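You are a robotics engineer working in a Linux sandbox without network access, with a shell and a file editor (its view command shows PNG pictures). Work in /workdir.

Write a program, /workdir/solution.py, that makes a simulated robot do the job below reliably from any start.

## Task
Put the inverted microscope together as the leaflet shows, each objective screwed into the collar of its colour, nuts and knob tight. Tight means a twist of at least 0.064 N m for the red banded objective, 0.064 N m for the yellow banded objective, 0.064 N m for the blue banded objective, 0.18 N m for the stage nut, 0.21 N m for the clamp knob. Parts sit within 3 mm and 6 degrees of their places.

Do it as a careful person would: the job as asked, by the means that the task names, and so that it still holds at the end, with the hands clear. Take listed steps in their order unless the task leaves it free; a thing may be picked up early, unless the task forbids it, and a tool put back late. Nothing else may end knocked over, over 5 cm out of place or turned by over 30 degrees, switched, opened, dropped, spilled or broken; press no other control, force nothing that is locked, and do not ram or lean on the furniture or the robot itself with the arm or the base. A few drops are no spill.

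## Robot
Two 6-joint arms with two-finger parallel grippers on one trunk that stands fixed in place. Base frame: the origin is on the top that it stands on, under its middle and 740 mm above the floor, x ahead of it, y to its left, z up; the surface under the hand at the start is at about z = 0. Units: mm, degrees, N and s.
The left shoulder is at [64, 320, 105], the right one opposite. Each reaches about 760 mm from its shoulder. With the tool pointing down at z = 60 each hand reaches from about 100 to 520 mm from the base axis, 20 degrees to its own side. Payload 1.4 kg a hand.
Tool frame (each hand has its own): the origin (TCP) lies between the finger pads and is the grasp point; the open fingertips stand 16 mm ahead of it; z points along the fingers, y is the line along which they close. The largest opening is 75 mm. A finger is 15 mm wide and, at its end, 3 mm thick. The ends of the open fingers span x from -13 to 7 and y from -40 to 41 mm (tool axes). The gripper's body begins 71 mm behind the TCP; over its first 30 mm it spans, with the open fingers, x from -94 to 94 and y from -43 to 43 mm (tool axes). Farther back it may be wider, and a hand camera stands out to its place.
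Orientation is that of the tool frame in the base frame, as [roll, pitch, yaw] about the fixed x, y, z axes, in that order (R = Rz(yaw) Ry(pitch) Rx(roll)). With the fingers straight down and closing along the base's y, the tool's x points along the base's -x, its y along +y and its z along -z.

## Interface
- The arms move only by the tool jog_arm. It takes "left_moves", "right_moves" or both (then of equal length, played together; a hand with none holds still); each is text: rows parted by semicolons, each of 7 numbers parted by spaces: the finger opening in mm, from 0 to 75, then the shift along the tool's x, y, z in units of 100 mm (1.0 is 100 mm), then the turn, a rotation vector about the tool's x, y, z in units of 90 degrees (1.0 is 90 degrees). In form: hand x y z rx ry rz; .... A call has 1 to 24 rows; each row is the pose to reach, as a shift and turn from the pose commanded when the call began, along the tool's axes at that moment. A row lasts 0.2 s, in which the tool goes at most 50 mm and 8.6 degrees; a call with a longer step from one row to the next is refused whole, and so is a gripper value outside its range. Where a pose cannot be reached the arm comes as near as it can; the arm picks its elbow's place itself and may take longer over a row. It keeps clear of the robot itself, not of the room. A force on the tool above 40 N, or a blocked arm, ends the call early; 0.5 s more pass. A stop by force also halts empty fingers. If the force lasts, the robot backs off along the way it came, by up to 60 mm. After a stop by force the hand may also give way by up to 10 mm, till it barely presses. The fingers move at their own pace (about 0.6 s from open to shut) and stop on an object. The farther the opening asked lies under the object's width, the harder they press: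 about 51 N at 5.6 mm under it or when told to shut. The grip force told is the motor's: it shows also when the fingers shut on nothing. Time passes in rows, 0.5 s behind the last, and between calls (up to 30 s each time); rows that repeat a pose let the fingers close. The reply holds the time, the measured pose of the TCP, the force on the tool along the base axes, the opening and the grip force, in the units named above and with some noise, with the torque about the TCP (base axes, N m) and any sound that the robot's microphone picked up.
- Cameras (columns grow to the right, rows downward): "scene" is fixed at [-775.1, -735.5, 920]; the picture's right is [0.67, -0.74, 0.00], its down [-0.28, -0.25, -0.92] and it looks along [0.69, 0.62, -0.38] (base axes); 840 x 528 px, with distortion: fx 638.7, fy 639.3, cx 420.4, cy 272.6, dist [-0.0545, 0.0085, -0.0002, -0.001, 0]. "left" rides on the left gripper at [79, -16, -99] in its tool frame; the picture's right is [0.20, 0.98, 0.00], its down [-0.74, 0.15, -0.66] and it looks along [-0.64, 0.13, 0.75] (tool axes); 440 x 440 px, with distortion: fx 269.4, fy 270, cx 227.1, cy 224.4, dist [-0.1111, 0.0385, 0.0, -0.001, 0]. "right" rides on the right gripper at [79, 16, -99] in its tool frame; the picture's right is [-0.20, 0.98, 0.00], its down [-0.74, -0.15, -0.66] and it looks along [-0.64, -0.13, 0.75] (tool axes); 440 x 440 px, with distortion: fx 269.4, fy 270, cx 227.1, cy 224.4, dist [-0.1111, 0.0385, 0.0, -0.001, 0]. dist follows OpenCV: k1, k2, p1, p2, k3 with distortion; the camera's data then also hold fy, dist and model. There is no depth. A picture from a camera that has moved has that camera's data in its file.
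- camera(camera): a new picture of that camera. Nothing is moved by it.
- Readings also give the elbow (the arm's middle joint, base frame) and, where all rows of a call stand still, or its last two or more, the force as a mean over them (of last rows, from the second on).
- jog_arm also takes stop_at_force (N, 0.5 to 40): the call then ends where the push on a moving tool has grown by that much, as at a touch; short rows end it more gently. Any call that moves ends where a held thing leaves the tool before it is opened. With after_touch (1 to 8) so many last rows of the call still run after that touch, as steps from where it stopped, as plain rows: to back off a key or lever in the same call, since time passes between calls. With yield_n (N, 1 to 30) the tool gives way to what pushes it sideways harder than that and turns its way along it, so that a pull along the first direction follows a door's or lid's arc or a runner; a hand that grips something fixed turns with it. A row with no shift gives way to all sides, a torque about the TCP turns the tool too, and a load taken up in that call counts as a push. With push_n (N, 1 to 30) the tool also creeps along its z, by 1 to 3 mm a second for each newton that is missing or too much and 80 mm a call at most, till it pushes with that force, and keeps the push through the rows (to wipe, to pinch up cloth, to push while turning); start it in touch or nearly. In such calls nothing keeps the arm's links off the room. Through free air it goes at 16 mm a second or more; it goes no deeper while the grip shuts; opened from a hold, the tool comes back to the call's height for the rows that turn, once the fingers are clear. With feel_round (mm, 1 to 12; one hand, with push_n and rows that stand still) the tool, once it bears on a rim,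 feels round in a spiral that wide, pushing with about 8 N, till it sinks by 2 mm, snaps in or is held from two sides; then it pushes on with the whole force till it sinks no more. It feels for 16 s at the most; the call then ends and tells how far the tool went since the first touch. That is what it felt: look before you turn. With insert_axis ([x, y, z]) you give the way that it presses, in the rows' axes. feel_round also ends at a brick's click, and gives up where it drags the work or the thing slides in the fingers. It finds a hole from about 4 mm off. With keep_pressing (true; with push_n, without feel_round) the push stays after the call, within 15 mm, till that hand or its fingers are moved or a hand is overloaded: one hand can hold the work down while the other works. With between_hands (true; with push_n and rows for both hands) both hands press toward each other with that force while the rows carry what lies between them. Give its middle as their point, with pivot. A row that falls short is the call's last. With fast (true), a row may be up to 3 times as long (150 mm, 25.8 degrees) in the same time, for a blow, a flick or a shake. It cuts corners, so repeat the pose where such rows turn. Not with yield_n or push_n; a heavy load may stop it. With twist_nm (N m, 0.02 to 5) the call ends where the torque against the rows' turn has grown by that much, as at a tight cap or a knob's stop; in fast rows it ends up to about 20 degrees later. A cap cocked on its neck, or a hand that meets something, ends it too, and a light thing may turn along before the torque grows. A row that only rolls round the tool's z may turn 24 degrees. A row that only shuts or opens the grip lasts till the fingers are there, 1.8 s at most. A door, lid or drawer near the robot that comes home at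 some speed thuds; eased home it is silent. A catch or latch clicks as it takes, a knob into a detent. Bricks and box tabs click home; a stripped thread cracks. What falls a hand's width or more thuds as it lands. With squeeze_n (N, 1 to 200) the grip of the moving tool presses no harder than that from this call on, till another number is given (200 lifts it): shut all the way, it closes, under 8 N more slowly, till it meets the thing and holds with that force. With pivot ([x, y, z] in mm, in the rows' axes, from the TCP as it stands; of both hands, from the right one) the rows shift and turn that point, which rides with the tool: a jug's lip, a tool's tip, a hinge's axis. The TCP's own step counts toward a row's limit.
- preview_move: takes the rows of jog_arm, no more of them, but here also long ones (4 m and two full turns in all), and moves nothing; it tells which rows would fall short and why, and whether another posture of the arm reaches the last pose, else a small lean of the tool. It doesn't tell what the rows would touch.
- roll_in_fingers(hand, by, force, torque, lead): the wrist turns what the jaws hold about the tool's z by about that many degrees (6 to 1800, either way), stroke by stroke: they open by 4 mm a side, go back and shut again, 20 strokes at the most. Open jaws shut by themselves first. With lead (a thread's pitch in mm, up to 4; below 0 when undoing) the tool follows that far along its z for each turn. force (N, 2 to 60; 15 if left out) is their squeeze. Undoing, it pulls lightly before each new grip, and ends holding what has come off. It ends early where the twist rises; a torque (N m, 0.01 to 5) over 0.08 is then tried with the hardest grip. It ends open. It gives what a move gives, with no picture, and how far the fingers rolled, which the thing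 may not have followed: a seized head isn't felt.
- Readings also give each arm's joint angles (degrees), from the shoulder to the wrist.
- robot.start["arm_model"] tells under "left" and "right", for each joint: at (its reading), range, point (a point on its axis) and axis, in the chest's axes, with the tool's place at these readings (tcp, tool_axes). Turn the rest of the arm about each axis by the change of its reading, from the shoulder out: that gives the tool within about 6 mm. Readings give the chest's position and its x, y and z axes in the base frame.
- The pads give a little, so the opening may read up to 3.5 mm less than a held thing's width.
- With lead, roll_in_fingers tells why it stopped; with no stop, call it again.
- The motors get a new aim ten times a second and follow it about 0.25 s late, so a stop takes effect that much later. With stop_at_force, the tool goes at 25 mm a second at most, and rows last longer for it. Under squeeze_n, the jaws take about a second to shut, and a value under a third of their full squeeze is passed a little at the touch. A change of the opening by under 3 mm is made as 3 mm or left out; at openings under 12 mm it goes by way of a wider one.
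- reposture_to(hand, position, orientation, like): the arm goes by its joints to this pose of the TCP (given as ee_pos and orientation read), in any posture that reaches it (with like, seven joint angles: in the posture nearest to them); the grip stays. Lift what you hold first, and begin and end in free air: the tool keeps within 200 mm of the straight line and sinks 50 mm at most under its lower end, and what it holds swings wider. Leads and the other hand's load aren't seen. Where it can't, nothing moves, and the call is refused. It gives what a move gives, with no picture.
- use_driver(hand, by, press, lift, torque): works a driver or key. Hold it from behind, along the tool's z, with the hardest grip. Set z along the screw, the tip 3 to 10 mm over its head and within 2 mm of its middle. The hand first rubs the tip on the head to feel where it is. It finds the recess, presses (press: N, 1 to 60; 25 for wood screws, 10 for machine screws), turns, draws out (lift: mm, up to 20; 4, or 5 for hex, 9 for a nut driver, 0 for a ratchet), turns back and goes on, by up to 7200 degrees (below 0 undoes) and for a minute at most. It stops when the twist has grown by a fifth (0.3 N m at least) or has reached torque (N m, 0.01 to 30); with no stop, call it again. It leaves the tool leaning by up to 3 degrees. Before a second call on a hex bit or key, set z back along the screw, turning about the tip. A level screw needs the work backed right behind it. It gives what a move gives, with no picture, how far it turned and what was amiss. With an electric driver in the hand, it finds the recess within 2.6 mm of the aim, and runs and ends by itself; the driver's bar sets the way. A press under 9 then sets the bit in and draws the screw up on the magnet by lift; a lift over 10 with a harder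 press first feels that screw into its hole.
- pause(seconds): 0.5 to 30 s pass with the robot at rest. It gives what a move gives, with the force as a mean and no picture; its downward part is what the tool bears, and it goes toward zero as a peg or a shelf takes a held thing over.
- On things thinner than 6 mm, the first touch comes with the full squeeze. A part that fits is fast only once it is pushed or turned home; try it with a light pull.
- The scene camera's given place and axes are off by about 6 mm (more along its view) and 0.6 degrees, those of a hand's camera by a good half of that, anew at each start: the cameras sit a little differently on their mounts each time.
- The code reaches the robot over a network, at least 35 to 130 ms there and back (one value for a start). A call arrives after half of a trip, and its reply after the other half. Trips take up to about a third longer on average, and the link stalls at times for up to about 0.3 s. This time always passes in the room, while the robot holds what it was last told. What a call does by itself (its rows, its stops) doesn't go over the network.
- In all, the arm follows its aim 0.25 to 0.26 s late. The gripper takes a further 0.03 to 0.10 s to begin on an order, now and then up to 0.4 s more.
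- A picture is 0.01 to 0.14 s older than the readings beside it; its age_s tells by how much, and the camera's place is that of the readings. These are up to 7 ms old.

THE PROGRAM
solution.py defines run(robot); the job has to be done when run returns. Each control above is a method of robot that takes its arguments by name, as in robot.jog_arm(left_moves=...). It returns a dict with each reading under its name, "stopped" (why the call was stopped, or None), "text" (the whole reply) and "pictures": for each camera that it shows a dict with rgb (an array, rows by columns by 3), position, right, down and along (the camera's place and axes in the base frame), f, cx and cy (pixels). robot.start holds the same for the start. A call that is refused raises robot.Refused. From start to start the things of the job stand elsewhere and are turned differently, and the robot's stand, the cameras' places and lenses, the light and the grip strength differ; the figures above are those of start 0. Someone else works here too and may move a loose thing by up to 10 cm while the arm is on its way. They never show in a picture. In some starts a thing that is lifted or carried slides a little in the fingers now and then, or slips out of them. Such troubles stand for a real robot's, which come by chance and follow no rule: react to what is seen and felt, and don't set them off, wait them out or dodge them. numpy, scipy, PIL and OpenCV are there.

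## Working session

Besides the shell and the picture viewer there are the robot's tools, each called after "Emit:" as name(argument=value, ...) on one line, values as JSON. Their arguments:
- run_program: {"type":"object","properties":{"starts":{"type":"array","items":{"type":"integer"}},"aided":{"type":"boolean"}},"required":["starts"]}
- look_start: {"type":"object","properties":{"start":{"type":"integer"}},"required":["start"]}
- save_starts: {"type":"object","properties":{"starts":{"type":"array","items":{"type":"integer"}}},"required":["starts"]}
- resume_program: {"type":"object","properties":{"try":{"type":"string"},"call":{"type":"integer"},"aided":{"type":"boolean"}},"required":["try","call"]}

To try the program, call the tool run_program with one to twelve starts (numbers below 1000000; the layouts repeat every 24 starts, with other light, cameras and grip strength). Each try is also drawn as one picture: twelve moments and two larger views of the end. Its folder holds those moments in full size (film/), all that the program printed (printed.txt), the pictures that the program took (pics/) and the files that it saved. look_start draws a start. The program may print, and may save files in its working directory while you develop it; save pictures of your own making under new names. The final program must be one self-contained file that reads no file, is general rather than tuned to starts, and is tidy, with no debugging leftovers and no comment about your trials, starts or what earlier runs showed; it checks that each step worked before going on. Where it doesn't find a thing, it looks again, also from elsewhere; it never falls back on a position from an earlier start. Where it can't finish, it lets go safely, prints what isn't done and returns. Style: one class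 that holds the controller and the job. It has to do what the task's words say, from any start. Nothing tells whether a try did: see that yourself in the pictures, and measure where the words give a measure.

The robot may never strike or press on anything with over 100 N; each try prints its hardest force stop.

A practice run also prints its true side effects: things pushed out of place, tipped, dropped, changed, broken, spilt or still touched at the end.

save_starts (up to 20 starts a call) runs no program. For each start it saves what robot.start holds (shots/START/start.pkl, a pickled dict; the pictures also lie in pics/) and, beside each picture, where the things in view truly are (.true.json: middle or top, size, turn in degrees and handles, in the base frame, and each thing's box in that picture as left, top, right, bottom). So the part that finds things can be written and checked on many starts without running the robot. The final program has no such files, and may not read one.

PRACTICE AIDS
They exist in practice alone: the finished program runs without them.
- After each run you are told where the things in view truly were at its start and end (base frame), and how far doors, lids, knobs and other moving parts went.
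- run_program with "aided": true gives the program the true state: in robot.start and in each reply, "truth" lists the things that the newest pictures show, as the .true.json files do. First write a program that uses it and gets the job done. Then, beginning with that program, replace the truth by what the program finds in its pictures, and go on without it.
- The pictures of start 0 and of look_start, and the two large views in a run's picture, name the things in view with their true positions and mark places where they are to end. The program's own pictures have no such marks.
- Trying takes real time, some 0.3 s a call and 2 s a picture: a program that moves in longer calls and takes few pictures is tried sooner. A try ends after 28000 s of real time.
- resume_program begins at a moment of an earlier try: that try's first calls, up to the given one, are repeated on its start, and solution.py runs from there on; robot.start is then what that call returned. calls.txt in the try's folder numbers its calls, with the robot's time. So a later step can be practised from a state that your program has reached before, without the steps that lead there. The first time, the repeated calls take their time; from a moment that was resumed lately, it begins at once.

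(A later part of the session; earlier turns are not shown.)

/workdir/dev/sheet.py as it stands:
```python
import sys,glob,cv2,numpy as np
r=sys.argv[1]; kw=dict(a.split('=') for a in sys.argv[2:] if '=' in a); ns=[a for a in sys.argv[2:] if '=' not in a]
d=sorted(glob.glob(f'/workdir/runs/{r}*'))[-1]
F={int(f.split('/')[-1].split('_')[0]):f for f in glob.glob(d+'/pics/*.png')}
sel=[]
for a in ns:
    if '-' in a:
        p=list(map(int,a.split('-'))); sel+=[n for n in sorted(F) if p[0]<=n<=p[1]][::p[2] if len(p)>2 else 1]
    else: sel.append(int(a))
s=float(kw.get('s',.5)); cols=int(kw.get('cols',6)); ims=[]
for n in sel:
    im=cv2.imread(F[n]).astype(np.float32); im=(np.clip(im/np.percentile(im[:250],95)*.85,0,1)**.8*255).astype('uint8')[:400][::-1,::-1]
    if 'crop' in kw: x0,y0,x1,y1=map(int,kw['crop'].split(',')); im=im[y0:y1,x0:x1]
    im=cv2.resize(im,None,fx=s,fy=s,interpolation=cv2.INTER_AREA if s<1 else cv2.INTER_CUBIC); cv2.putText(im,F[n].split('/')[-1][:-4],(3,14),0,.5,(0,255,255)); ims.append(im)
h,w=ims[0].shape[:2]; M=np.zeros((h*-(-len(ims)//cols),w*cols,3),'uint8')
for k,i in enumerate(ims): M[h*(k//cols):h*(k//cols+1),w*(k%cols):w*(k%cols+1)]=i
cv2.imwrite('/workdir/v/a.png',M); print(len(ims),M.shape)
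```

```bash
cd /workdir; cat src/c_move.py
```

```text
    # ------------------------------------------------------------ moving

    def joints_for(self, arm, tools):
        """Joint readings that truly put a hand at some poses, and the degrees they have to spare."""
        read = tools
        for _ in range(3):
            read = read @ inverse(chain(arm.base, solve(arm.base, read)[0], self.state[arm.slots])[-1]) @ tools
        return solve(arm.base, read)

    def reading_for(self, arm, tools):
        return chain(arm.base, self.joints_for(arm, tools)[0])[-1]

    def jog(self, arm, reads, hold=0, **options):
        """Send a hand through poses as its motors read them. Returns why it was stopped, if it was."""
        reads = np.array([arm.aim] * int(arm.opening != arm.opened) + [*reads] + [reads[-1]] * hold)
        arm.opened = arm.opening
        for first in range(0, len(reads), 24):
            rows = untwist(inverse(arm.aim) @ reads[first:first + 24]) / np.repeat([100, 90], 3)
            text = ';'.join(' '.join(f'{value:.5f}' for value in (arm.opening, *row)) for row in rows)
            reply = self.robot.jog_arm(**{arm.name + '_moves': text}, **options)
            self.note(reply)
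            arm.aim, arm.parked = reads[first + len(rows) - 1], False
            short = any(words in reply['text'] for words in ('out of reach', 'short by'))
            if reply['stopped'] or short:
                arm.aim = arm.read
            if self.check_load(arm):
                raise RuntimeError('a part slipped out of the fingers')
            if short:
                self.shun(arm, 'the arm could not follow its path')
            if reply['stopped']:
                return reply['stopped']
        return None

    @staticmethod
    def shun(arm, trouble):
        """Give up a move, and keep away from the arm's present posture from now on."""
        arm.blocked = np.vstack([arm.blocked, solve(arm.base, arm.read)[0]])
        raise RuntimeError(trouble)

    def check_load(self, arm):
        """Tell whether a hand has lost its load; that then has to be found again."""
        lost = arm.held and arm.gap < arm.least_gap
        if lost:
            self.forget(arm.held)
            arm.held.fell, arm.held = True, None
        return lost

    def follow(self, arm, tools, pace=1., hold=2, **options):
        """Take a hand smoothly along closely spaced poses as read."""
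        steps = untwist(inverse(tools[:-1]) @ tools[1:])
        length = np.r_[0, np.cumsum(np.maximum(norm(steps[:, :3]) / 36, norm(steps[:, 3:]) / 7) / pace + 1e-9)]
        rows = int(length[-1] + min(2, 1.5 * np.sqrt(length[-1]))) + 1
        speed = np.minimum(np.minimum(np.arange(rows) + 1, rows - np.arange(rows)), 3)
        place = np.interp(np.cumsum(speed) / speed.sum() * length[-1], length, np.arange(len(tools)))
        index = np.minimum(place.astype(int), len(steps) - 1)
        return self.jog(arm, tools[index] @ twist(steps[index] * (place - index)[:, None]), hold, **options)

    def slide(self, arm, goal, pace=.5, **options):
        """Move a hand along a straight line to a true pose."""
        start = self.tool(arm)
        way = start @ twist(np.linspace(0, 1, 6)[:, None] * untwist(inverse(start) @ goal))
        reads = self.reading_for(arm, way)
        return self.follow(arm, np.array([arm.aim, *reads[1:]]), pace, **options)

    def creep(self, arm, goal):
        """Move a hand slowly by what it lacks to a true pose, adding to whatever push it has."""
        lacking = inverse(arm.read) @ self.reading_for(arm, goal)
        self.follow(arm, np.array([arm.aim, arm.aim @ lacking]), .06, hold=1)

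    def back_off(self, arm, length):
        """Leave a part or a seat the way the hand came, as far as the arm reaches."""
        goals = shift(arm.way_out, np.linspace(0, length, 12)) @ self.tool(arm)
        reached = np.cumprod(self.joints_for(arm, goals)[1] > -1).sum()
        self.slide(arm, goals[max(reached - 1, 0)], hold=1)

    def set_fingers(self, arm, opening, squeeze=200):
        arm.opening = float(np.clip(opening, 0, 75))
        self.jog(arm, [arm.aim], 0 if opening else 2, squeeze_n=squeeze)

    def room(self, arm, joints, gap, things, floor, held=None):
        """Least free room round an arm at stacks of joint readings, for each kind of obstacle.

        `held` is a ball cover of its load.
        """
        frames = chain(arm.base, joints, self.state[arm.slots])
        balls = np.vstack([hand_balls(gap, arm.mount)] + [held] * (held is not None))
        hand, links = carry(frames[-1], balls[:, :3]), link_balls(frames)
        points, radii = np.concatenate([hand, links[..., 9:, :]], -2), np.r_[balls[:, 3], LINK_BALLS[9:, 4]]
        own = np.concatenate([links[..., :9, :], np.broadcast_to(LINK_BALLS[:9, 4:], links[..., :9, :1].shape)], -1)
        fixed = np.vstack([TRUNK] + [FOOT_PLATE + [*other.base[:3, 3], 0] for other in self.arms])
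        over_floor = points[..., 2] - floor - 8 * np.r_[(balls[:, 2] < -60) & (balls[:, 3] > 1), LINK_BALLS[9:, 4] > 0]
        return np.stack([(self.distance_to(things, points) - 8 * (radii > 15) - radii).min(-1), (over_floor - radii).min(-1),
                         (self.distance_to(things, links[..., 4:9, :]) - LINK_BALLS[4:9, 4] - 8).min(-1),
                         3 * (between(hand, balls[:, 3], own) - 18), 3 * (between(points, radii, fixed) - 22),
                         10 * (norm(joints[..., None, :] - arm.blocked).min(-1, initial=99) - 5)], -1)

    def free_room(self, arm, joints):
        """Room for a journey: high over things not yet found, wide of the free pillar, and with the dish level."""
        things = [thing for thing in self.known() if not self.is_arm(thing.carrier)]
        in_hand = arm.held and inverse(self.tool(arm)) @ self.place_of(arm.held)
        held = arm.held and cover(MODELS[arm.held.kind], in_hand)
        pillar = self.known('lamp pillar')
        floor = LOW if self.known('stand') and (arm.held or pillar and pillar[0].trust > 0) else HIGH
        room = self.room(arm, joints, arm.gap, things, floor - 22, held)
        free = [thing for thing in pillar or self.ghosts if thing.carrier is None]
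        if free:
            beside = self.room(arm, joints, arm.gap, free, -99, held)
            room = np.c_[room, np.maximum(.4 * beside, beside - 35)]
        if arm.held and arm.held.kind == 'culture dish':
            lean = norm((chain(arm.base, joints, self.state[arm.slots])[-1] @ in_hand)[..., :2, 2])
            room = np.c_[room, 4 * (13 - np.degrees(lean))]
        return room

    def route(self, arm, ends, margin):
        """The shortest way between two postures through random raised ones that keeps some margin, as straight legs.

        Near a cramped end less will do, but hardly any only toward the obstacle that cramps it.
        """
        upright = arm.held is not None and arm.held.kind == 'culture dish'
        share = self.random.choice([0, 0, .15, .3, .5, .7, .85, 1, 1], (400, 1))
        tools = chain(arm.base, ends[0] + share * (ends[1] - ends[0]))[-1]
        outward = unit((tools[:, :3, 3] - arm.base[:3, 3]) * [1, 1, 0])
        offsets = self.random.uniform((-170, -60, 0, 0, -50), (50, 60, 190, 35 * (not upright), 50), (400, 5))
        out, side, up, lean, turn = (offsets * self.random.uniform(.2, 1.2, (400, 1))).T[..., None]
        tools[:, :3, :3] = (pose(turn=-lean * np.cross(Z, outward)) @ pose(turn=turn * Z) @ tools)[:, :3, :3]
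        tools[:, :3, 3] += out * outward + side * np.cross(Z, outward) + up * Z
        vias, spare = solve(arm.base, tools)
        vias = vias[spare > 2]
        nodes = np.r_[ends, vias[self.free_room(arm, vias).min(-1) > margin + 2][:70]]
        tips, rooms = chain(arm.base, ends)[-1][:, :3, 3], self.free_room(arm, ends)
        rooms = np.minimum(rooms, np.maximum(rooms.min(-1, keepdims=True), 8))
        lengths = norm((nodes[:, None] - nodes) * [7, 6, 6, 4, 3, 1.5]) + 30
        legs = {}
        while len(legs) < 250:
            before = shortest_path(lengths, directed=False, indices=0, return_predecessors=True)[1]
            if before[1] < 0:
                break
            way = [1]
            while way[0]:
                way.insert(0, before[way[0]])
            unchecked = [leg for leg in zip(way, way[1:]) if leg not in legs]
            if not unchecked:
                self.log('travel', arm.name, nodes[way].round(), len(legs), rooms.min(-1), margin)
                return [legs[leg] for leg in zip(way, way[1:])]
            a, b = unchecked[0]
            joints = legs[a, b] = np.linspace(nodes[a], nodes[b], 3 + int(lengths[a, b] / 14))
            gone = norm(chain(arm.base, joints)[-1][:, None, :3, 3] - tips)[..., None]
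            if (self.free_room(arm, joints) < np.minimum((rooms - 2 + margin * gone / 100).min(1), margin)).any():
                lengths[a, b] = lengths[b, a] = 0
        return None

    def travel(self, arm, goal):
        """Take a hand round all things to a true pose."""
        end, spare = self.joints_for(arm, goal)
        if spare < 0:
            raise RuntimeError('a pose is out of reach')
        ends = np.array([solve(arm.base, arm.read)[0], end])
        legs = next(filter(None, (self.route(arm, ends, margin) for margin in (20, 16, 12, 9, 7, 5))), None)
        if not legs:
            raise RuntimeError('there is no free way for the arm')
        arm.aim, arm.way_out = arm.read, None
        for leg in legs:
            if self.follow(arm, chain(arm.base, leg)[-1], .6 if arm.held else 1, 2 * (leg is legs[-1])):
                self.shun(arm, 'the arm met something on its way')

    @staticmethod
    def lookout(arm, heading, reach, height, pitch, turn=0):
        """A pose of the hand in the axes of its arm; all numbers may be stacks."""
        place = np.multiply.outer(reach, X) + np.multiply.outer(height, Z)
        return arm.base @ spin(Z, heading) @ pose(place) @ spin(Z, turn) @ spin(Y, 180 - np.asarray(pitch))

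    def park(self, arm):
        if not arm.parked:
            self.travel(arm, self.lookout(arm, 95 if arm.name == 'left' else -30, 240, 225, 22))
            arm.parked = True

    def give_way_to(self, arm):
        self.park(self.arms[arm is self.arms[0]])

    # ------------------------------------------------------------ searching

    def sight(self, arm, cameras, points, hidden=False):
        """How well a hand's camera shows some points from each of many poses, from 0 to 1."""
        local = carry(inverse(cameras), points)
        pixel = project(arm.view, local)
        u, v = np.moveaxis(np.clip(pixel, 0, np.array(arm.view.open.shape[::-1]) - 1).astype(int), -1, 0)
        steep = (cameras[..., None, 2, 3] - points[:, 2]) / norm(local)
        value = arm.inner[v, u] * (local[..., 2] > 60) * np.clip(1.7 - norm(local) / 300, 0, 1) * np.clip(3 * steep - .6, 0, 1)
        if hidden:
            scene = [(MODELS[thing.kind], inverse(cameras) @ self.place_of(thing)) for thing in self.known()]
            shown = np.flatnonzero(value)
            value[shown] *= cast(scene, unit(local[shown]))[0] > norm(local[shown]) - 45
        return value

    def vantage(self, arm, points, weights):
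        """Go to where a hand's camera best shows some points, and look."""
        here = solve(arm.base, arm.read)[0]
        first = -90 if arm.name == 'left' else -15
        near = 480 if self.known('leaflet') else 260
        tools = self.lookout(arm, *self.random.uniform((first, 130, 90, 0, -75), (100, near, 250, 40, 75), (900, 5)).T)
        joints, spare = self.joints_for(arm, tools)
        keep = spare > 3
        keep[keep] = self.free_room(arm, joints[keep]).min(-1) > 22 + min(self.doubt(arm, arm.read), 20)
        if not keep.any():
            raise RuntimeError('there is no free place to look from')
        tools, cameras = tools[keep], tools[keep] @ arm.mount
        ease = self.random.uniform(.85, 1, len(tools)) / (1 + abs(joints[keep] - here)[:, 0] / 200)
        best = np.argsort(-self.sight(arm, cameras, points) @ weights * ease)[:10]
        gains = [self.sight(arm, cameras[i], points, True) @ weights * ease[i] for i in best]
        self.travel(arm, tools[best[np.argmax(gains)]])
        return self.look(arm)

    def doubt(self, arm, tool, thing=None):
        """Spread of a hand's true place at a pose, as seen from a thing if one is given."""
        errors = self.state[arm.slots] + .01 * np.eye(len(arm.slots) + 1, len(arm.slots), -1)
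        tips = chain(arm.base, solve(arm.base, tool)[0], errors)[-1][:, :3, 3]
        slope = np.zeros((3, len(self.state)))
        slope[:, arm.slots] = (tips[1:] - tips[0]).T / .01
        if thing:
            motion = self.motions(self.state)[id(thing)]
            slope -= motion[:3] + np.cross(motion[3:].T, tips[0]).T
        return np.sqrt(np.trace(slope @ self.cov @ slope.T))

    def explore(self):
        """Look at what is left unsearched of the table, and again at things that were seen only once."""
        arm, lost = self.arms[0], any(thing.frame is None for thing in self.things)
        unsure = [self.centre_of(thing) for thing in self.known()
                  if thing.trust < 1 and thing.carrier is None and thing.kind != 'leaflet']
        stand = self.known('stand')
        centre = self.place_of(stand[0])[:3, 3] if stand else arm.base[:3, 3] + 250 * X
        weights = self.unseen * np.exp(-(norm(self.cells - centre) / 480) ** 4) * (self.distance_to(self.known(), self.cells) > 0)
        self.searching = True
        self.give_way_to(arm)
        self.vantage(arm, np.vstack([self.cells, *unsure]), np.r_[weights * lost, [8] * len(unsure)])

    def survey(self):
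        """Calibrate both cameras and find everything."""
        for arm in self.arms:
            arm.view = self.picture(arm)
            self.calibrate_mount(arm.view)
            border = np.pad(self.picture(arm).open[1:-1, 1:-1], 1).astype(np.uint8)
            arm.inner = np.clip(cv2.distanceTransform(border, cv2.DIST_L2, 3) / 25 - .3, 0, 1)
            here = self.tool(arm)
            heading = solve(arm.base, arm.read)[0][0]
            self.slide(arm, shift(Z, 225 - here[2, 3]) @ here @ pose(turn=-24 * spin(Z, heading)[:3, 1] @ here[:3, :3]), 1)
        left, right = self.arms
        self.park(right)
        for heading, reach in ((0, 140), (20, 140), (-15, 200), (10, 180), (-30, 140), (40, 140), (-8, 130)):
            if not (self.known('stand') and self.known('leaflet')):
                self.travel(left, self.lookout(left, heading, reach, 215, 26))
                self.look(left)
        for count in range(30):
            if all(thing.frame is not None and (thing.trust > 0 or thing.kind == 'leaflet' or count > 12)
                   for thing in self.things):
                break
            self.explore()
        if not self.known('stand'):
            raise RuntimeError('the stand cannot be found')
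        self.fitted['stand'] = self.known('stand')[0]
        self.log('CK', 'survey')
```

```bash
cd /workdir; grep -n "Trouble\|Not done" runs/058_*/printed.txt | grep -v "start92\|start129"; grep -n "camera" runs/058_start129/calls.txt | wc -l; tail -3 runs/058_start129/calls.txt | cut -c1-200; ls runs/058_start129/pics | tail -3; cd dev; python3 sheet.py 058_start129 640-1100-3 s=.42 cols=10
```

```text
runs/058_start111/printed.txt:4:Trouble: the stage nut 1 does not find its seat.
runs/058_start91/printed.txt:6:Trouble: the lamp arm is not where it was.
298
1000 2647.7 s pause
1001 2648.5 s jog_arm
1002 2652.1 s jog_arm
996_left.png
999_left.json
999_left.png
52 (1008, 1850, 3)
```

View /workdir/v/a.png

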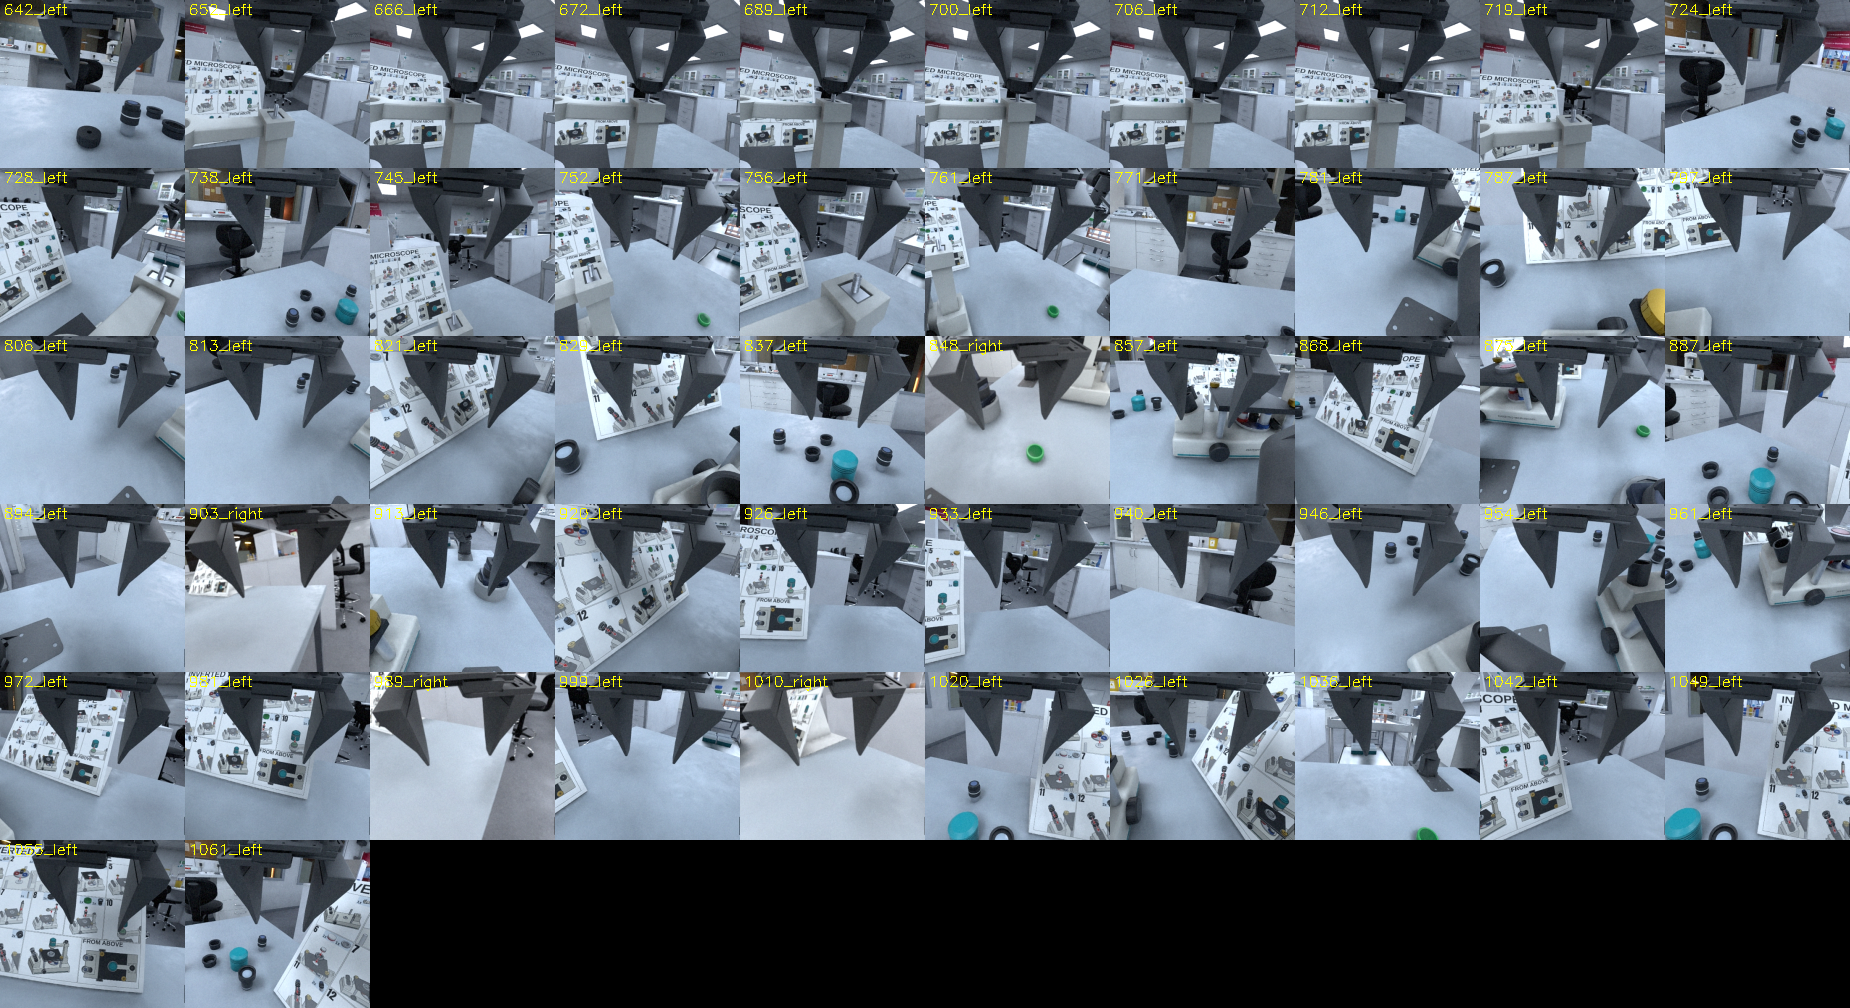

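```bash
cd /workdir/dev; python3 sheet.py 058_start129 642-722 s=2 cols=6 crop=140,160,290,310; cp ../v/a.png ../v/b.png
```

```text
26 (1500, 1800, 3)
```

View /workdir/v/b.png

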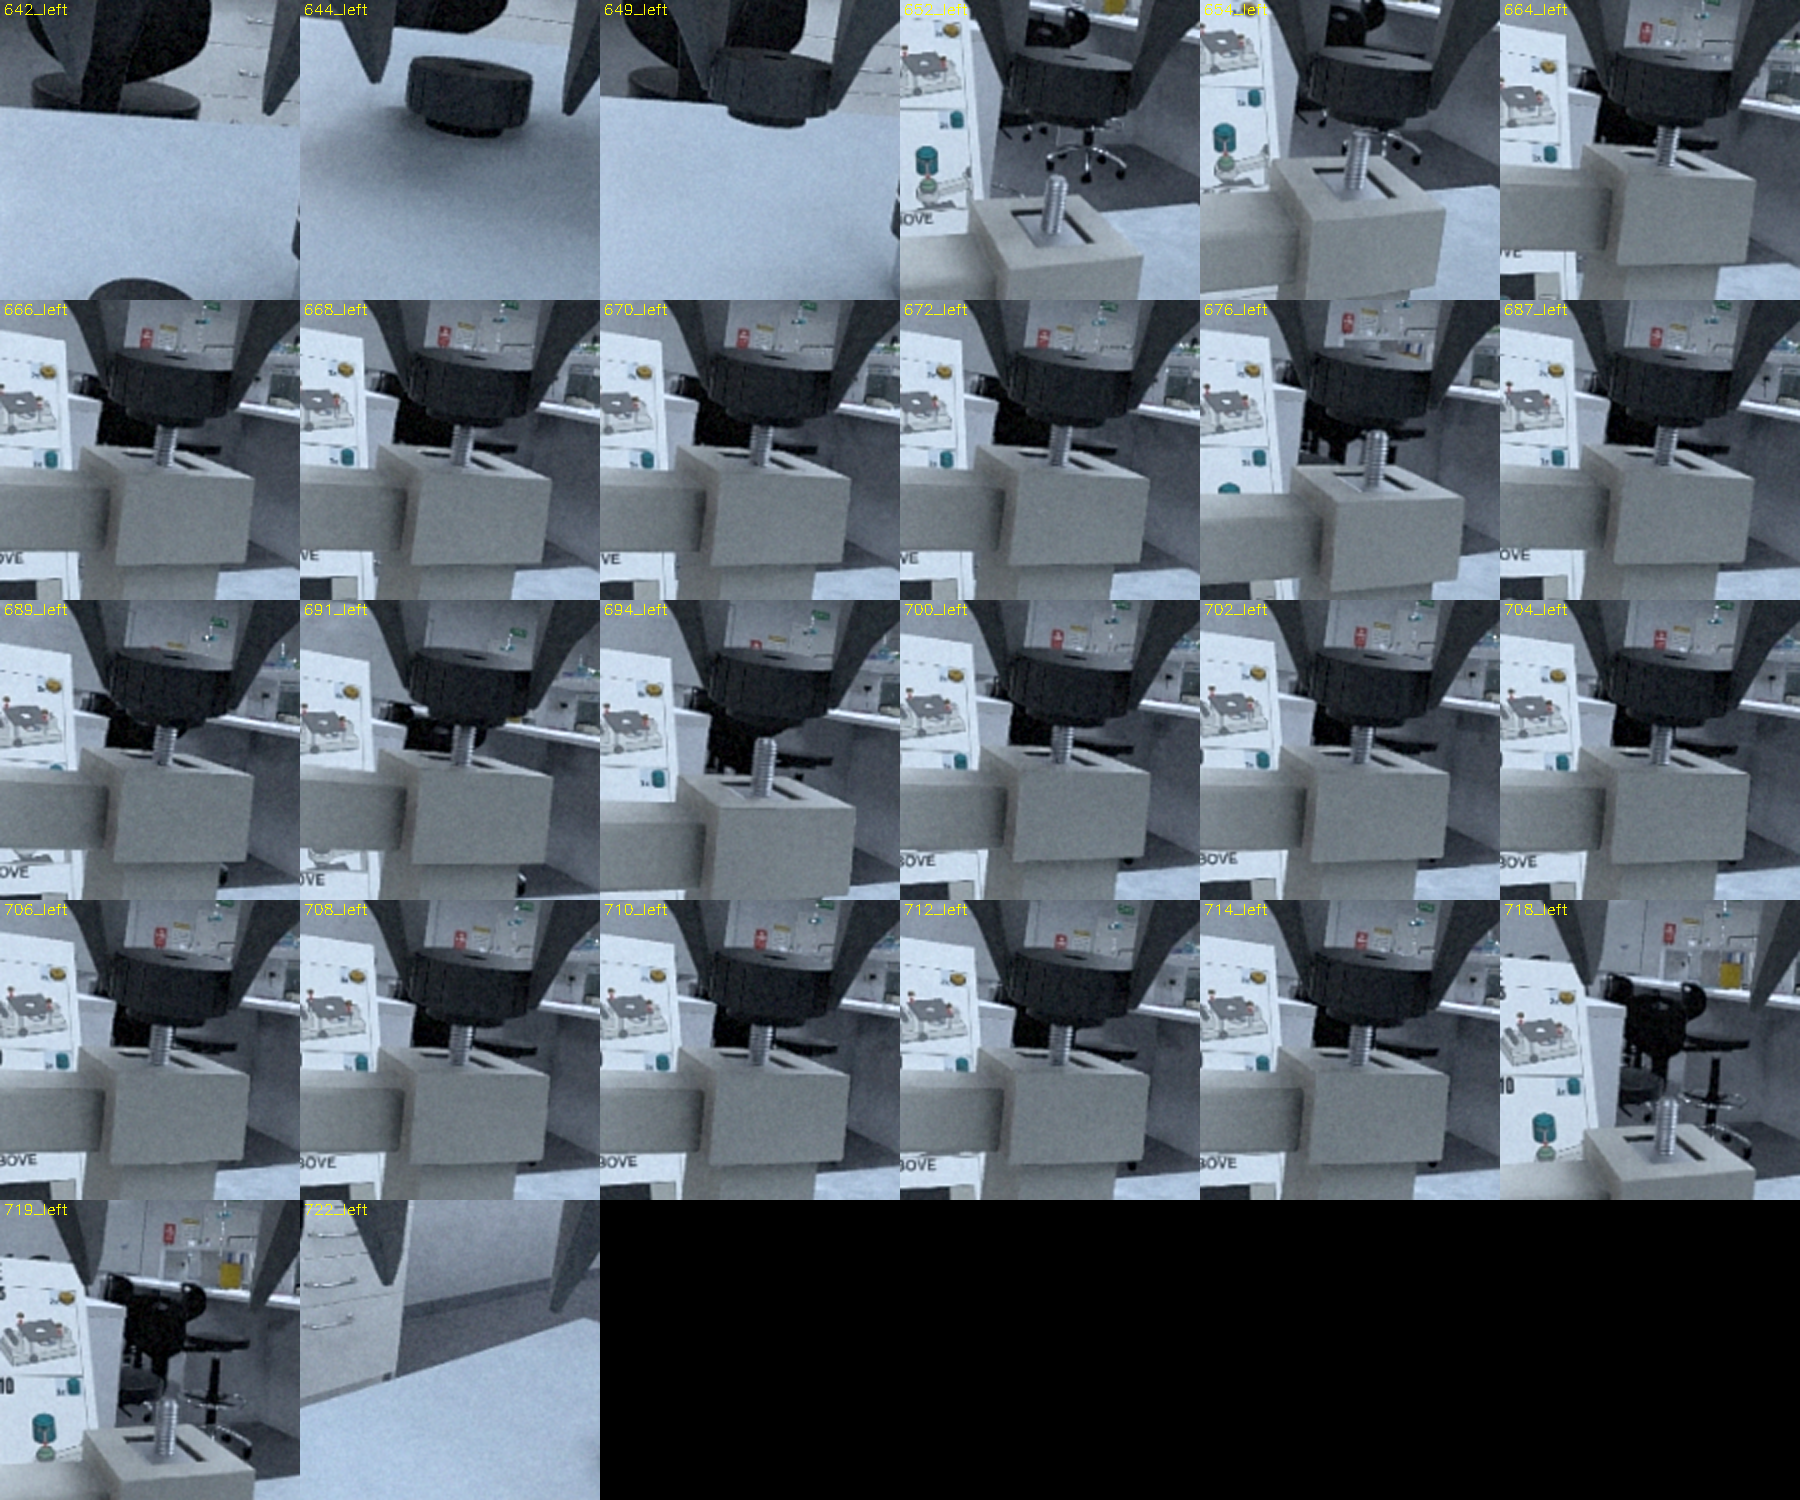

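View /workdir/runs/058_start129/film.png

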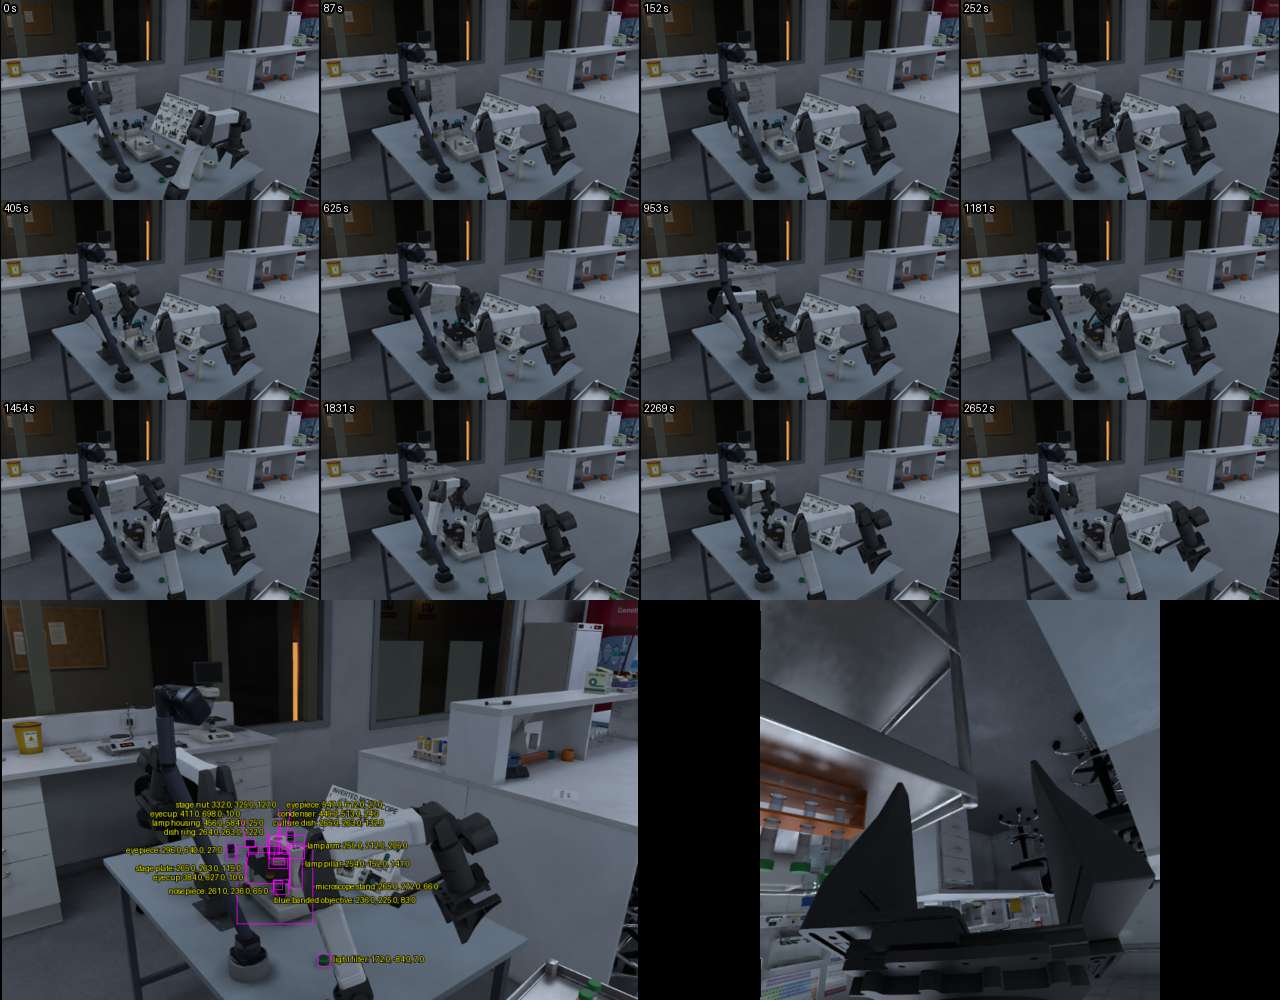

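```bash
cd /workdir; cat src/a_head.py | grep -n "UNDERSHOOT\|knob\|def hand_balls" ; sed -n '/^def hand_balls/,/^def link/p' src/a_head.py; sed -n '/^GRIPS/,/^}/p' src/a_head.py;  sed -n '/^STEPS/,/^]/p' src/a_head.py
```

```text
298:    'clamp knob': nut_model(16, 16, BLACK),
391:def hand_balls(gap, camera):
def hand_balls(gap, camera):
    finger = FINGER_BALLS + [0, gap / 2, 0, 0]
    return np.r_[finger, finger * [1, -1, 1, 1], PALM_BALLS, [[*camera[:3, 3], 20]]]


def cover(body, frame):
    """Small balls along the edges of a model at a pose."""
    points = edge_points(body, np.array([300., 200, 300]), 60)[0]
    return np.pad(carry(frame, points[::len(points) // 60 + 1]), ((0, 0), (0, 1)), constant_values=1)


def link_balls(frames):
```

```bash
cd /workdir; grep -n "UNDERSHOOT =\|PITCHES =\|clamp knob\|^RISE\|^SEAT_PLAY\|^LEAN" src/*.py; sed -n '/^def nut_model/,/^def /p' src/a_head.py; sed -n '372,392p' src/a_head.py; grep -n -A22 "^GRIPS" src/*.py | cut -c1-190; grep -n -A30 "^def step\|^STEPS" src/*.py | cut -c1-190; grep -n -A10 "^def grip_poses" src/*.py; tail -40 runs/058_start92/calls.txt; cd dev;  python3 sheet.py 058_start92 330-600 s=.42 cols=10
```

```text
src/a_head.py:298:    'clamp knob': nut_model(16, 16, BLACK),
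src/b_see.py:24:RISE = 66
src/b_see.py:35:    job_step('clamp knob', 'clamp knob', 'lamp pillar', shift(Z, 168), 13, .21, 1, 6),
src/b_see.py:69:    'clamp knob': [grip_at(4, 32)],
src/b_see.py:75:PITCHES = np.array([0, 7, 14, 21, 28, 35, 40, 45, 50])
src/b_see.py:80:LEAN = {'stand': .02, 'lamp pillar': .12, 'lamp arm': .7}
src/b_see.py:82:SEAT_PLAY = {'nosepiece': (.2, .2, 0, .1, .1, 1.2), 'stage plate': (.25, .25, .1, .05, .05, .2),
src/b_see.py:85:UNDERSHOOT = {'lamp arm': 1, 'clamp knob': .6, 'light filter': .6}
src/b_see.py:136:on_its_side('clamp knob', 12, 16, 32)
src/b_see.py:146:upside_down('clamp knob', 11, 32)
def nut_model(radius, height, material):
    ribs = radius + .38
    return model(lathe((radius - 6, 0, material), (radius - 6, 4, material, SOFT), (radius, 4, material),
                       (ribs, 4.8, material, SOFT), (ribs, height - .8, material, SOFT), (radius, height, material),
                       (3, height, BLACK), (0, height)))


def leaflet_model():
    balls = []
    for z in (14.3, 11, 7, 2.5, -3, -9, -16, -25, -36, -52):
        radius = np.interp(-z, (-15.5, 12.5, 56), (2.3, 7.1, 25.3)) / 2
        far = -3.5 + .9 * (z - 15.5) + radius
        balls += [(x, radius, z, radius) for x in np.linspace(6.6 - radius, far, 2 + int((6.6 - far) / (3.5 + 1.5 * radius)))]
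    return np.array(balls)


FINGER_BALLS = finger_balls()
PALM_BALLS = np.array([(x, y, -84, 21) for x in (-74, -44, -12) for y in (-26, 0, 26)]
                      + [(-90, y, -62, 7) for y in (-30, -10, 10, 30)]
                      + [(-44, 0, -120, 38), (-44, 0, -160, 38), (10, 0, -112, 22), (44, 0, -112, 22), (76, 0, -108, 20)])
# Balls of the links: the joint whose frame carries each, its place there and its radius.
LINK_BALLS = np.array([(0, 0, 0, 25, 50), (0, 0, 0, 65, 45)] + [(1, 0, 0, z, 42) for z in range(0, 265, 44)]
                      + [(2, -60, 0, z, 40) for z in range(20, 246, 45)] + [(3, 0, 0, 37, 40), (3, 0, 0, 74, 40)], float)
TRUNK = np.array([(0, 0, z, 55) for z in range(0, 500, 40)], float)
FOOT_PLATE = np.array([(0, 70, 0, 45), (0, -70, 0, 45)], float)


def hand_balls(gap, camera):
    finger = FINGER_BALLS + [0, gap / 2, 0, 0]
src/b_see.py:57:GRIPS = {
src/b_see.py-58-    'nosepiece': [grip_at(15, 21.2)],
src/b_see.py-59-    'red objective': [grip_at(18.6, 22.5)],
src/b_see.py-60-    'yellow objective': [grip_at(20, 22.5)],
src/b_see.py-61-    'blue objective': [grip_at(24, 22.5)],
src/b_see.py-62-    'stage plate': [grip_at(2, 52.5, ALONG, aside=y) for y in (48.5, -48.5)]
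src/b_see.py-63-                   + [grip_at(2, 57.5, ACROSS, aside=y, handicap=3) for y in (51, -51)],
src/b_see.py-64-    'stage nut': [grip_at(4, 26)],
src/b_see.py-65-    'dish ring': [grip_at(9, 58)],
src/b_see.py-66-    'culture dish': [grip_at(6.8, 35, squeeze=8)],
src/b_see.py-67-    'lamp pillar': [grip_at(z, width, turns) for z in (104, 120) for width, turns in ((32, ALONG), (26, ACROSS))],
src/b_see.py-68-    'lamp arm': [grip_at(3, 22.6, [0], -50), grip_at(3, 22.6, [180], 50), grip_at(16.3, 35.7, ACROSS)],
src/b_see.py-69-    'clamp knob': [grip_at(4, 32)],
src/b_see.py-70-    'condenser': [grip_at(38, 39.7)],
src/b_see.py-71-    'light filter': [grip_at(7.5, 31.6, squeeze=20)],
src/b_see.py-72-    'lamp housing': [grip_at(22, 49.5)],
src/b_see.py-73-    'eyepiece': [grip_at(29, 29.7)],
src/b_see.py-74-    'eyecup': [grip_at(13, 7, aside=y, squeeze=30) for y in (16.2, -16.2)]}
src/b_see.py-75-PITCHES = np.array([0, 7, 14, 21, 28, 35, 40, 45, 50])
src/b_see.py-76-# The middle of the finger pads, in the tool's axes.
src/b_see.py-77-PAD = shift(Z, 10)
src/b_see.py-78-# Spread of a roughly known pose on the table, the same with one end propped up, and how far seated parts may lean.
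src/b_see.py-79-ON_TABLE, PROPPED = (30, 30, .1, .1, .1, 15), (30, 30, 6, .1, 3, 15)
src/b_see.py:25:STEPS = [
src/b_see.py-26-    job_step('nosepiece', 'nosepiece', 'stand', pose((28, 0, 52.2)), 10.1),
src/b_see.py-27-    *[job_step(kind, kind, 'nosepiece', COLLARS[colour] @ shift(Z, 7.75), 5, .064, .75, 2.3)
src/b_see.py-28-      for kind, colour in (('red objective', RED), ('yellow objective', YELLOW), ('blue objective', BLUE))],
src/b_see.py-29-    job_step('stage plate', 'stage plate', 'stand', shift(Z, 110), 22),
src/b_see.py-30-    *[job_step(f'stage nut {i + 1}', 'stage nut', 'stand', pose((x, y, 120)), 12, .18, 1, 6) for i, (x, y) in enumerate(STUDS)],
src/b_see.py-31-    job_step('dish ring', 'dish ring', 'stage plate', shift(Z, 3), 7),
src/b_see.py-32-    job_step('culture dish', 'culture dish', 'dish ring', shift(Z, 12), 5),
src/b_see.py-33-    job_step('lamp pillar', 'lamp pillar', 'stand', pose((112.5, 0, 49.3)), 50.5),
src/b_see.py-34-    job_step('lamp arm', 'lamp arm', 'lamp pillar', shift(Z, 146), 21, hover=30),
src/b_see.py-35-    job_step('clamp knob', 'clamp knob', 'lamp pillar', shift(Z, 168), 13, .21, 1, 6),
src/b_see.py-36-    job_step('condenser', 'condenser', 'lamp arm', LAMP_RING @ shift(Z, -19.9), 36.2),
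src/b_see.py-37-    job_step('light filter', 'light filter', 'condenser', shift(Z, 42.3), 5.7),
src/b_see.py-38-    job_step('lamp housing', 'lamp housing', 'lamp arm', LAMP_RING @ shift(Z, 16.3), 12),
src/b_see.py-39-    *[job_step(f'eyepiece {i + 1}', 'eyepiece', 'stand', tube @ shift(Z, -22), 22) for i, tube in enumerate(TUBES)],
src/b_see.py-40-    *[job_step(f'eyecup {i + 1}', 'eyecup', f'eyepiece {i + 1}', shift(Z, 44), 10) for i in range(2)]]
src/b_see.py-41-
src/b_see.py-42-ALONG, ACROSS, ROUND = (0, 180), (90, 270), range(0, 360, 15)
src/b_see.py-43-
src/b_see.py-44-
src/b_see.py-45-def grip_at(tip, width, turns=ROUND, ahead=0., aside=0., handicap=0, skew=0, cant=0, slack=16, squeeze=200, squash=0):
src/b_see.py-46-    """A grip: the fingertips' height, the part's width there, the hand's headings and its offset from the part's axis.
src/b_see.py-47-
src/b_see.py-48-    With a skew the fingers come down that much out of line, and turn the part as they close.
src/b_see.py-49-    With a cant the hand leans that much to its side. The fingers open wider than the part by the slack.
src/b_see.py-50-    """
src/b_see.py-51-    gap = min(width + slack + .6 * abs(skew), 75)
src/b_see.py-52-    tip = max(tip, 2 + gap / 2 * np.sin(np.radians(abs(cant))))
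src/b_see.py-53-    return Record(place=(ahead, aside, tip), tip=tip, width=width, turns=np.array(turns), handicap=handicap, skew=skew,
src/b_see.py-54-                  cant=cant, squeeze=squeeze, squash=squash, gap=gap)
src/b_see.py-55-
src/b_see.py:154:def grip_poses(style, pitches):
src/b_see.py-155-    """Hand poses for a grip, by lean about the fingers' closing line and by heading."""
src/b_see.py-156-    pitch = pitches[:, None]
src/b_see.py-157-    lowest = 5.5 * np.cos(np.radians(pitch)) + 6.6 * np.sin(np.radians(abs(pitch)))
src/b_see.py-158-    lean = spin(X, style.cant) @ spin(Y, 180 - pitch)
src/b_see.py-159-    return spin(Z, style.turns) @ pose(style.place) @ shift(Z, lowest) @ lean @ inverse(PAD)
src/b_see.py-160-
src/b_see.py-161-
src/b_see.py-162-def idle_turn(kind, offset):
src/b_see.py-163-    """The share of a pose's turn about z that makes no difference to a kind of thing."""
src/b_see.py-164-    turn = np.degrees(np.arctan2(offset[1, 0] - offset[0, 1], offset[0, 0] + offset[1, 1]))
391 1158.7 s jog_arm
392 1190.5 s jog_arm
393 1190.7 s camera
394 1193.8 s jog_arm
395 1195.5 s pause
396 1196.7 s jog_arm
397 1198.6 s jog_arm
398 1230.4 s jog_arm
399 1230.6 s camera
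400 1233.6 s jog_arm
401 1235.2 s pause
402 1236.3 s jog_arm
403 1238.1 s jog_arm
404 1270.2 s jog_arm
405 1270.3 s camera
406 1273.4 s jog_arm
407 1275.0 s pause
408 1276.2 s jog_arm
409 1278.1 s jog_arm
410 1309.9 s jog_arm
411 1310.1 s camera
412 1313.3 s jog_arm
413 1314.9 s pause
414 1316.2 s jog_arm
415 1318.0 s jog_arm
416 1349.9 s jog_arm
417 1350.0 s camera
418 1353.2 s jog_arm
419 1354.8 s pause
420 1356.1 s jog_arm
421 1357.9 s jog_arm
422 1390.2 s jog_arm
423 1390.3 s camera
424 1393.5 s jog_arm
425 1395.1 s pause
426 1396.4 s jog_arm
427 1398.2 s jog_arm
428 1400.8 s jog_arm
429 1406.2 s jog_arm
430 1407.1 s jog_arm
22 (504, 1850, 3)
```

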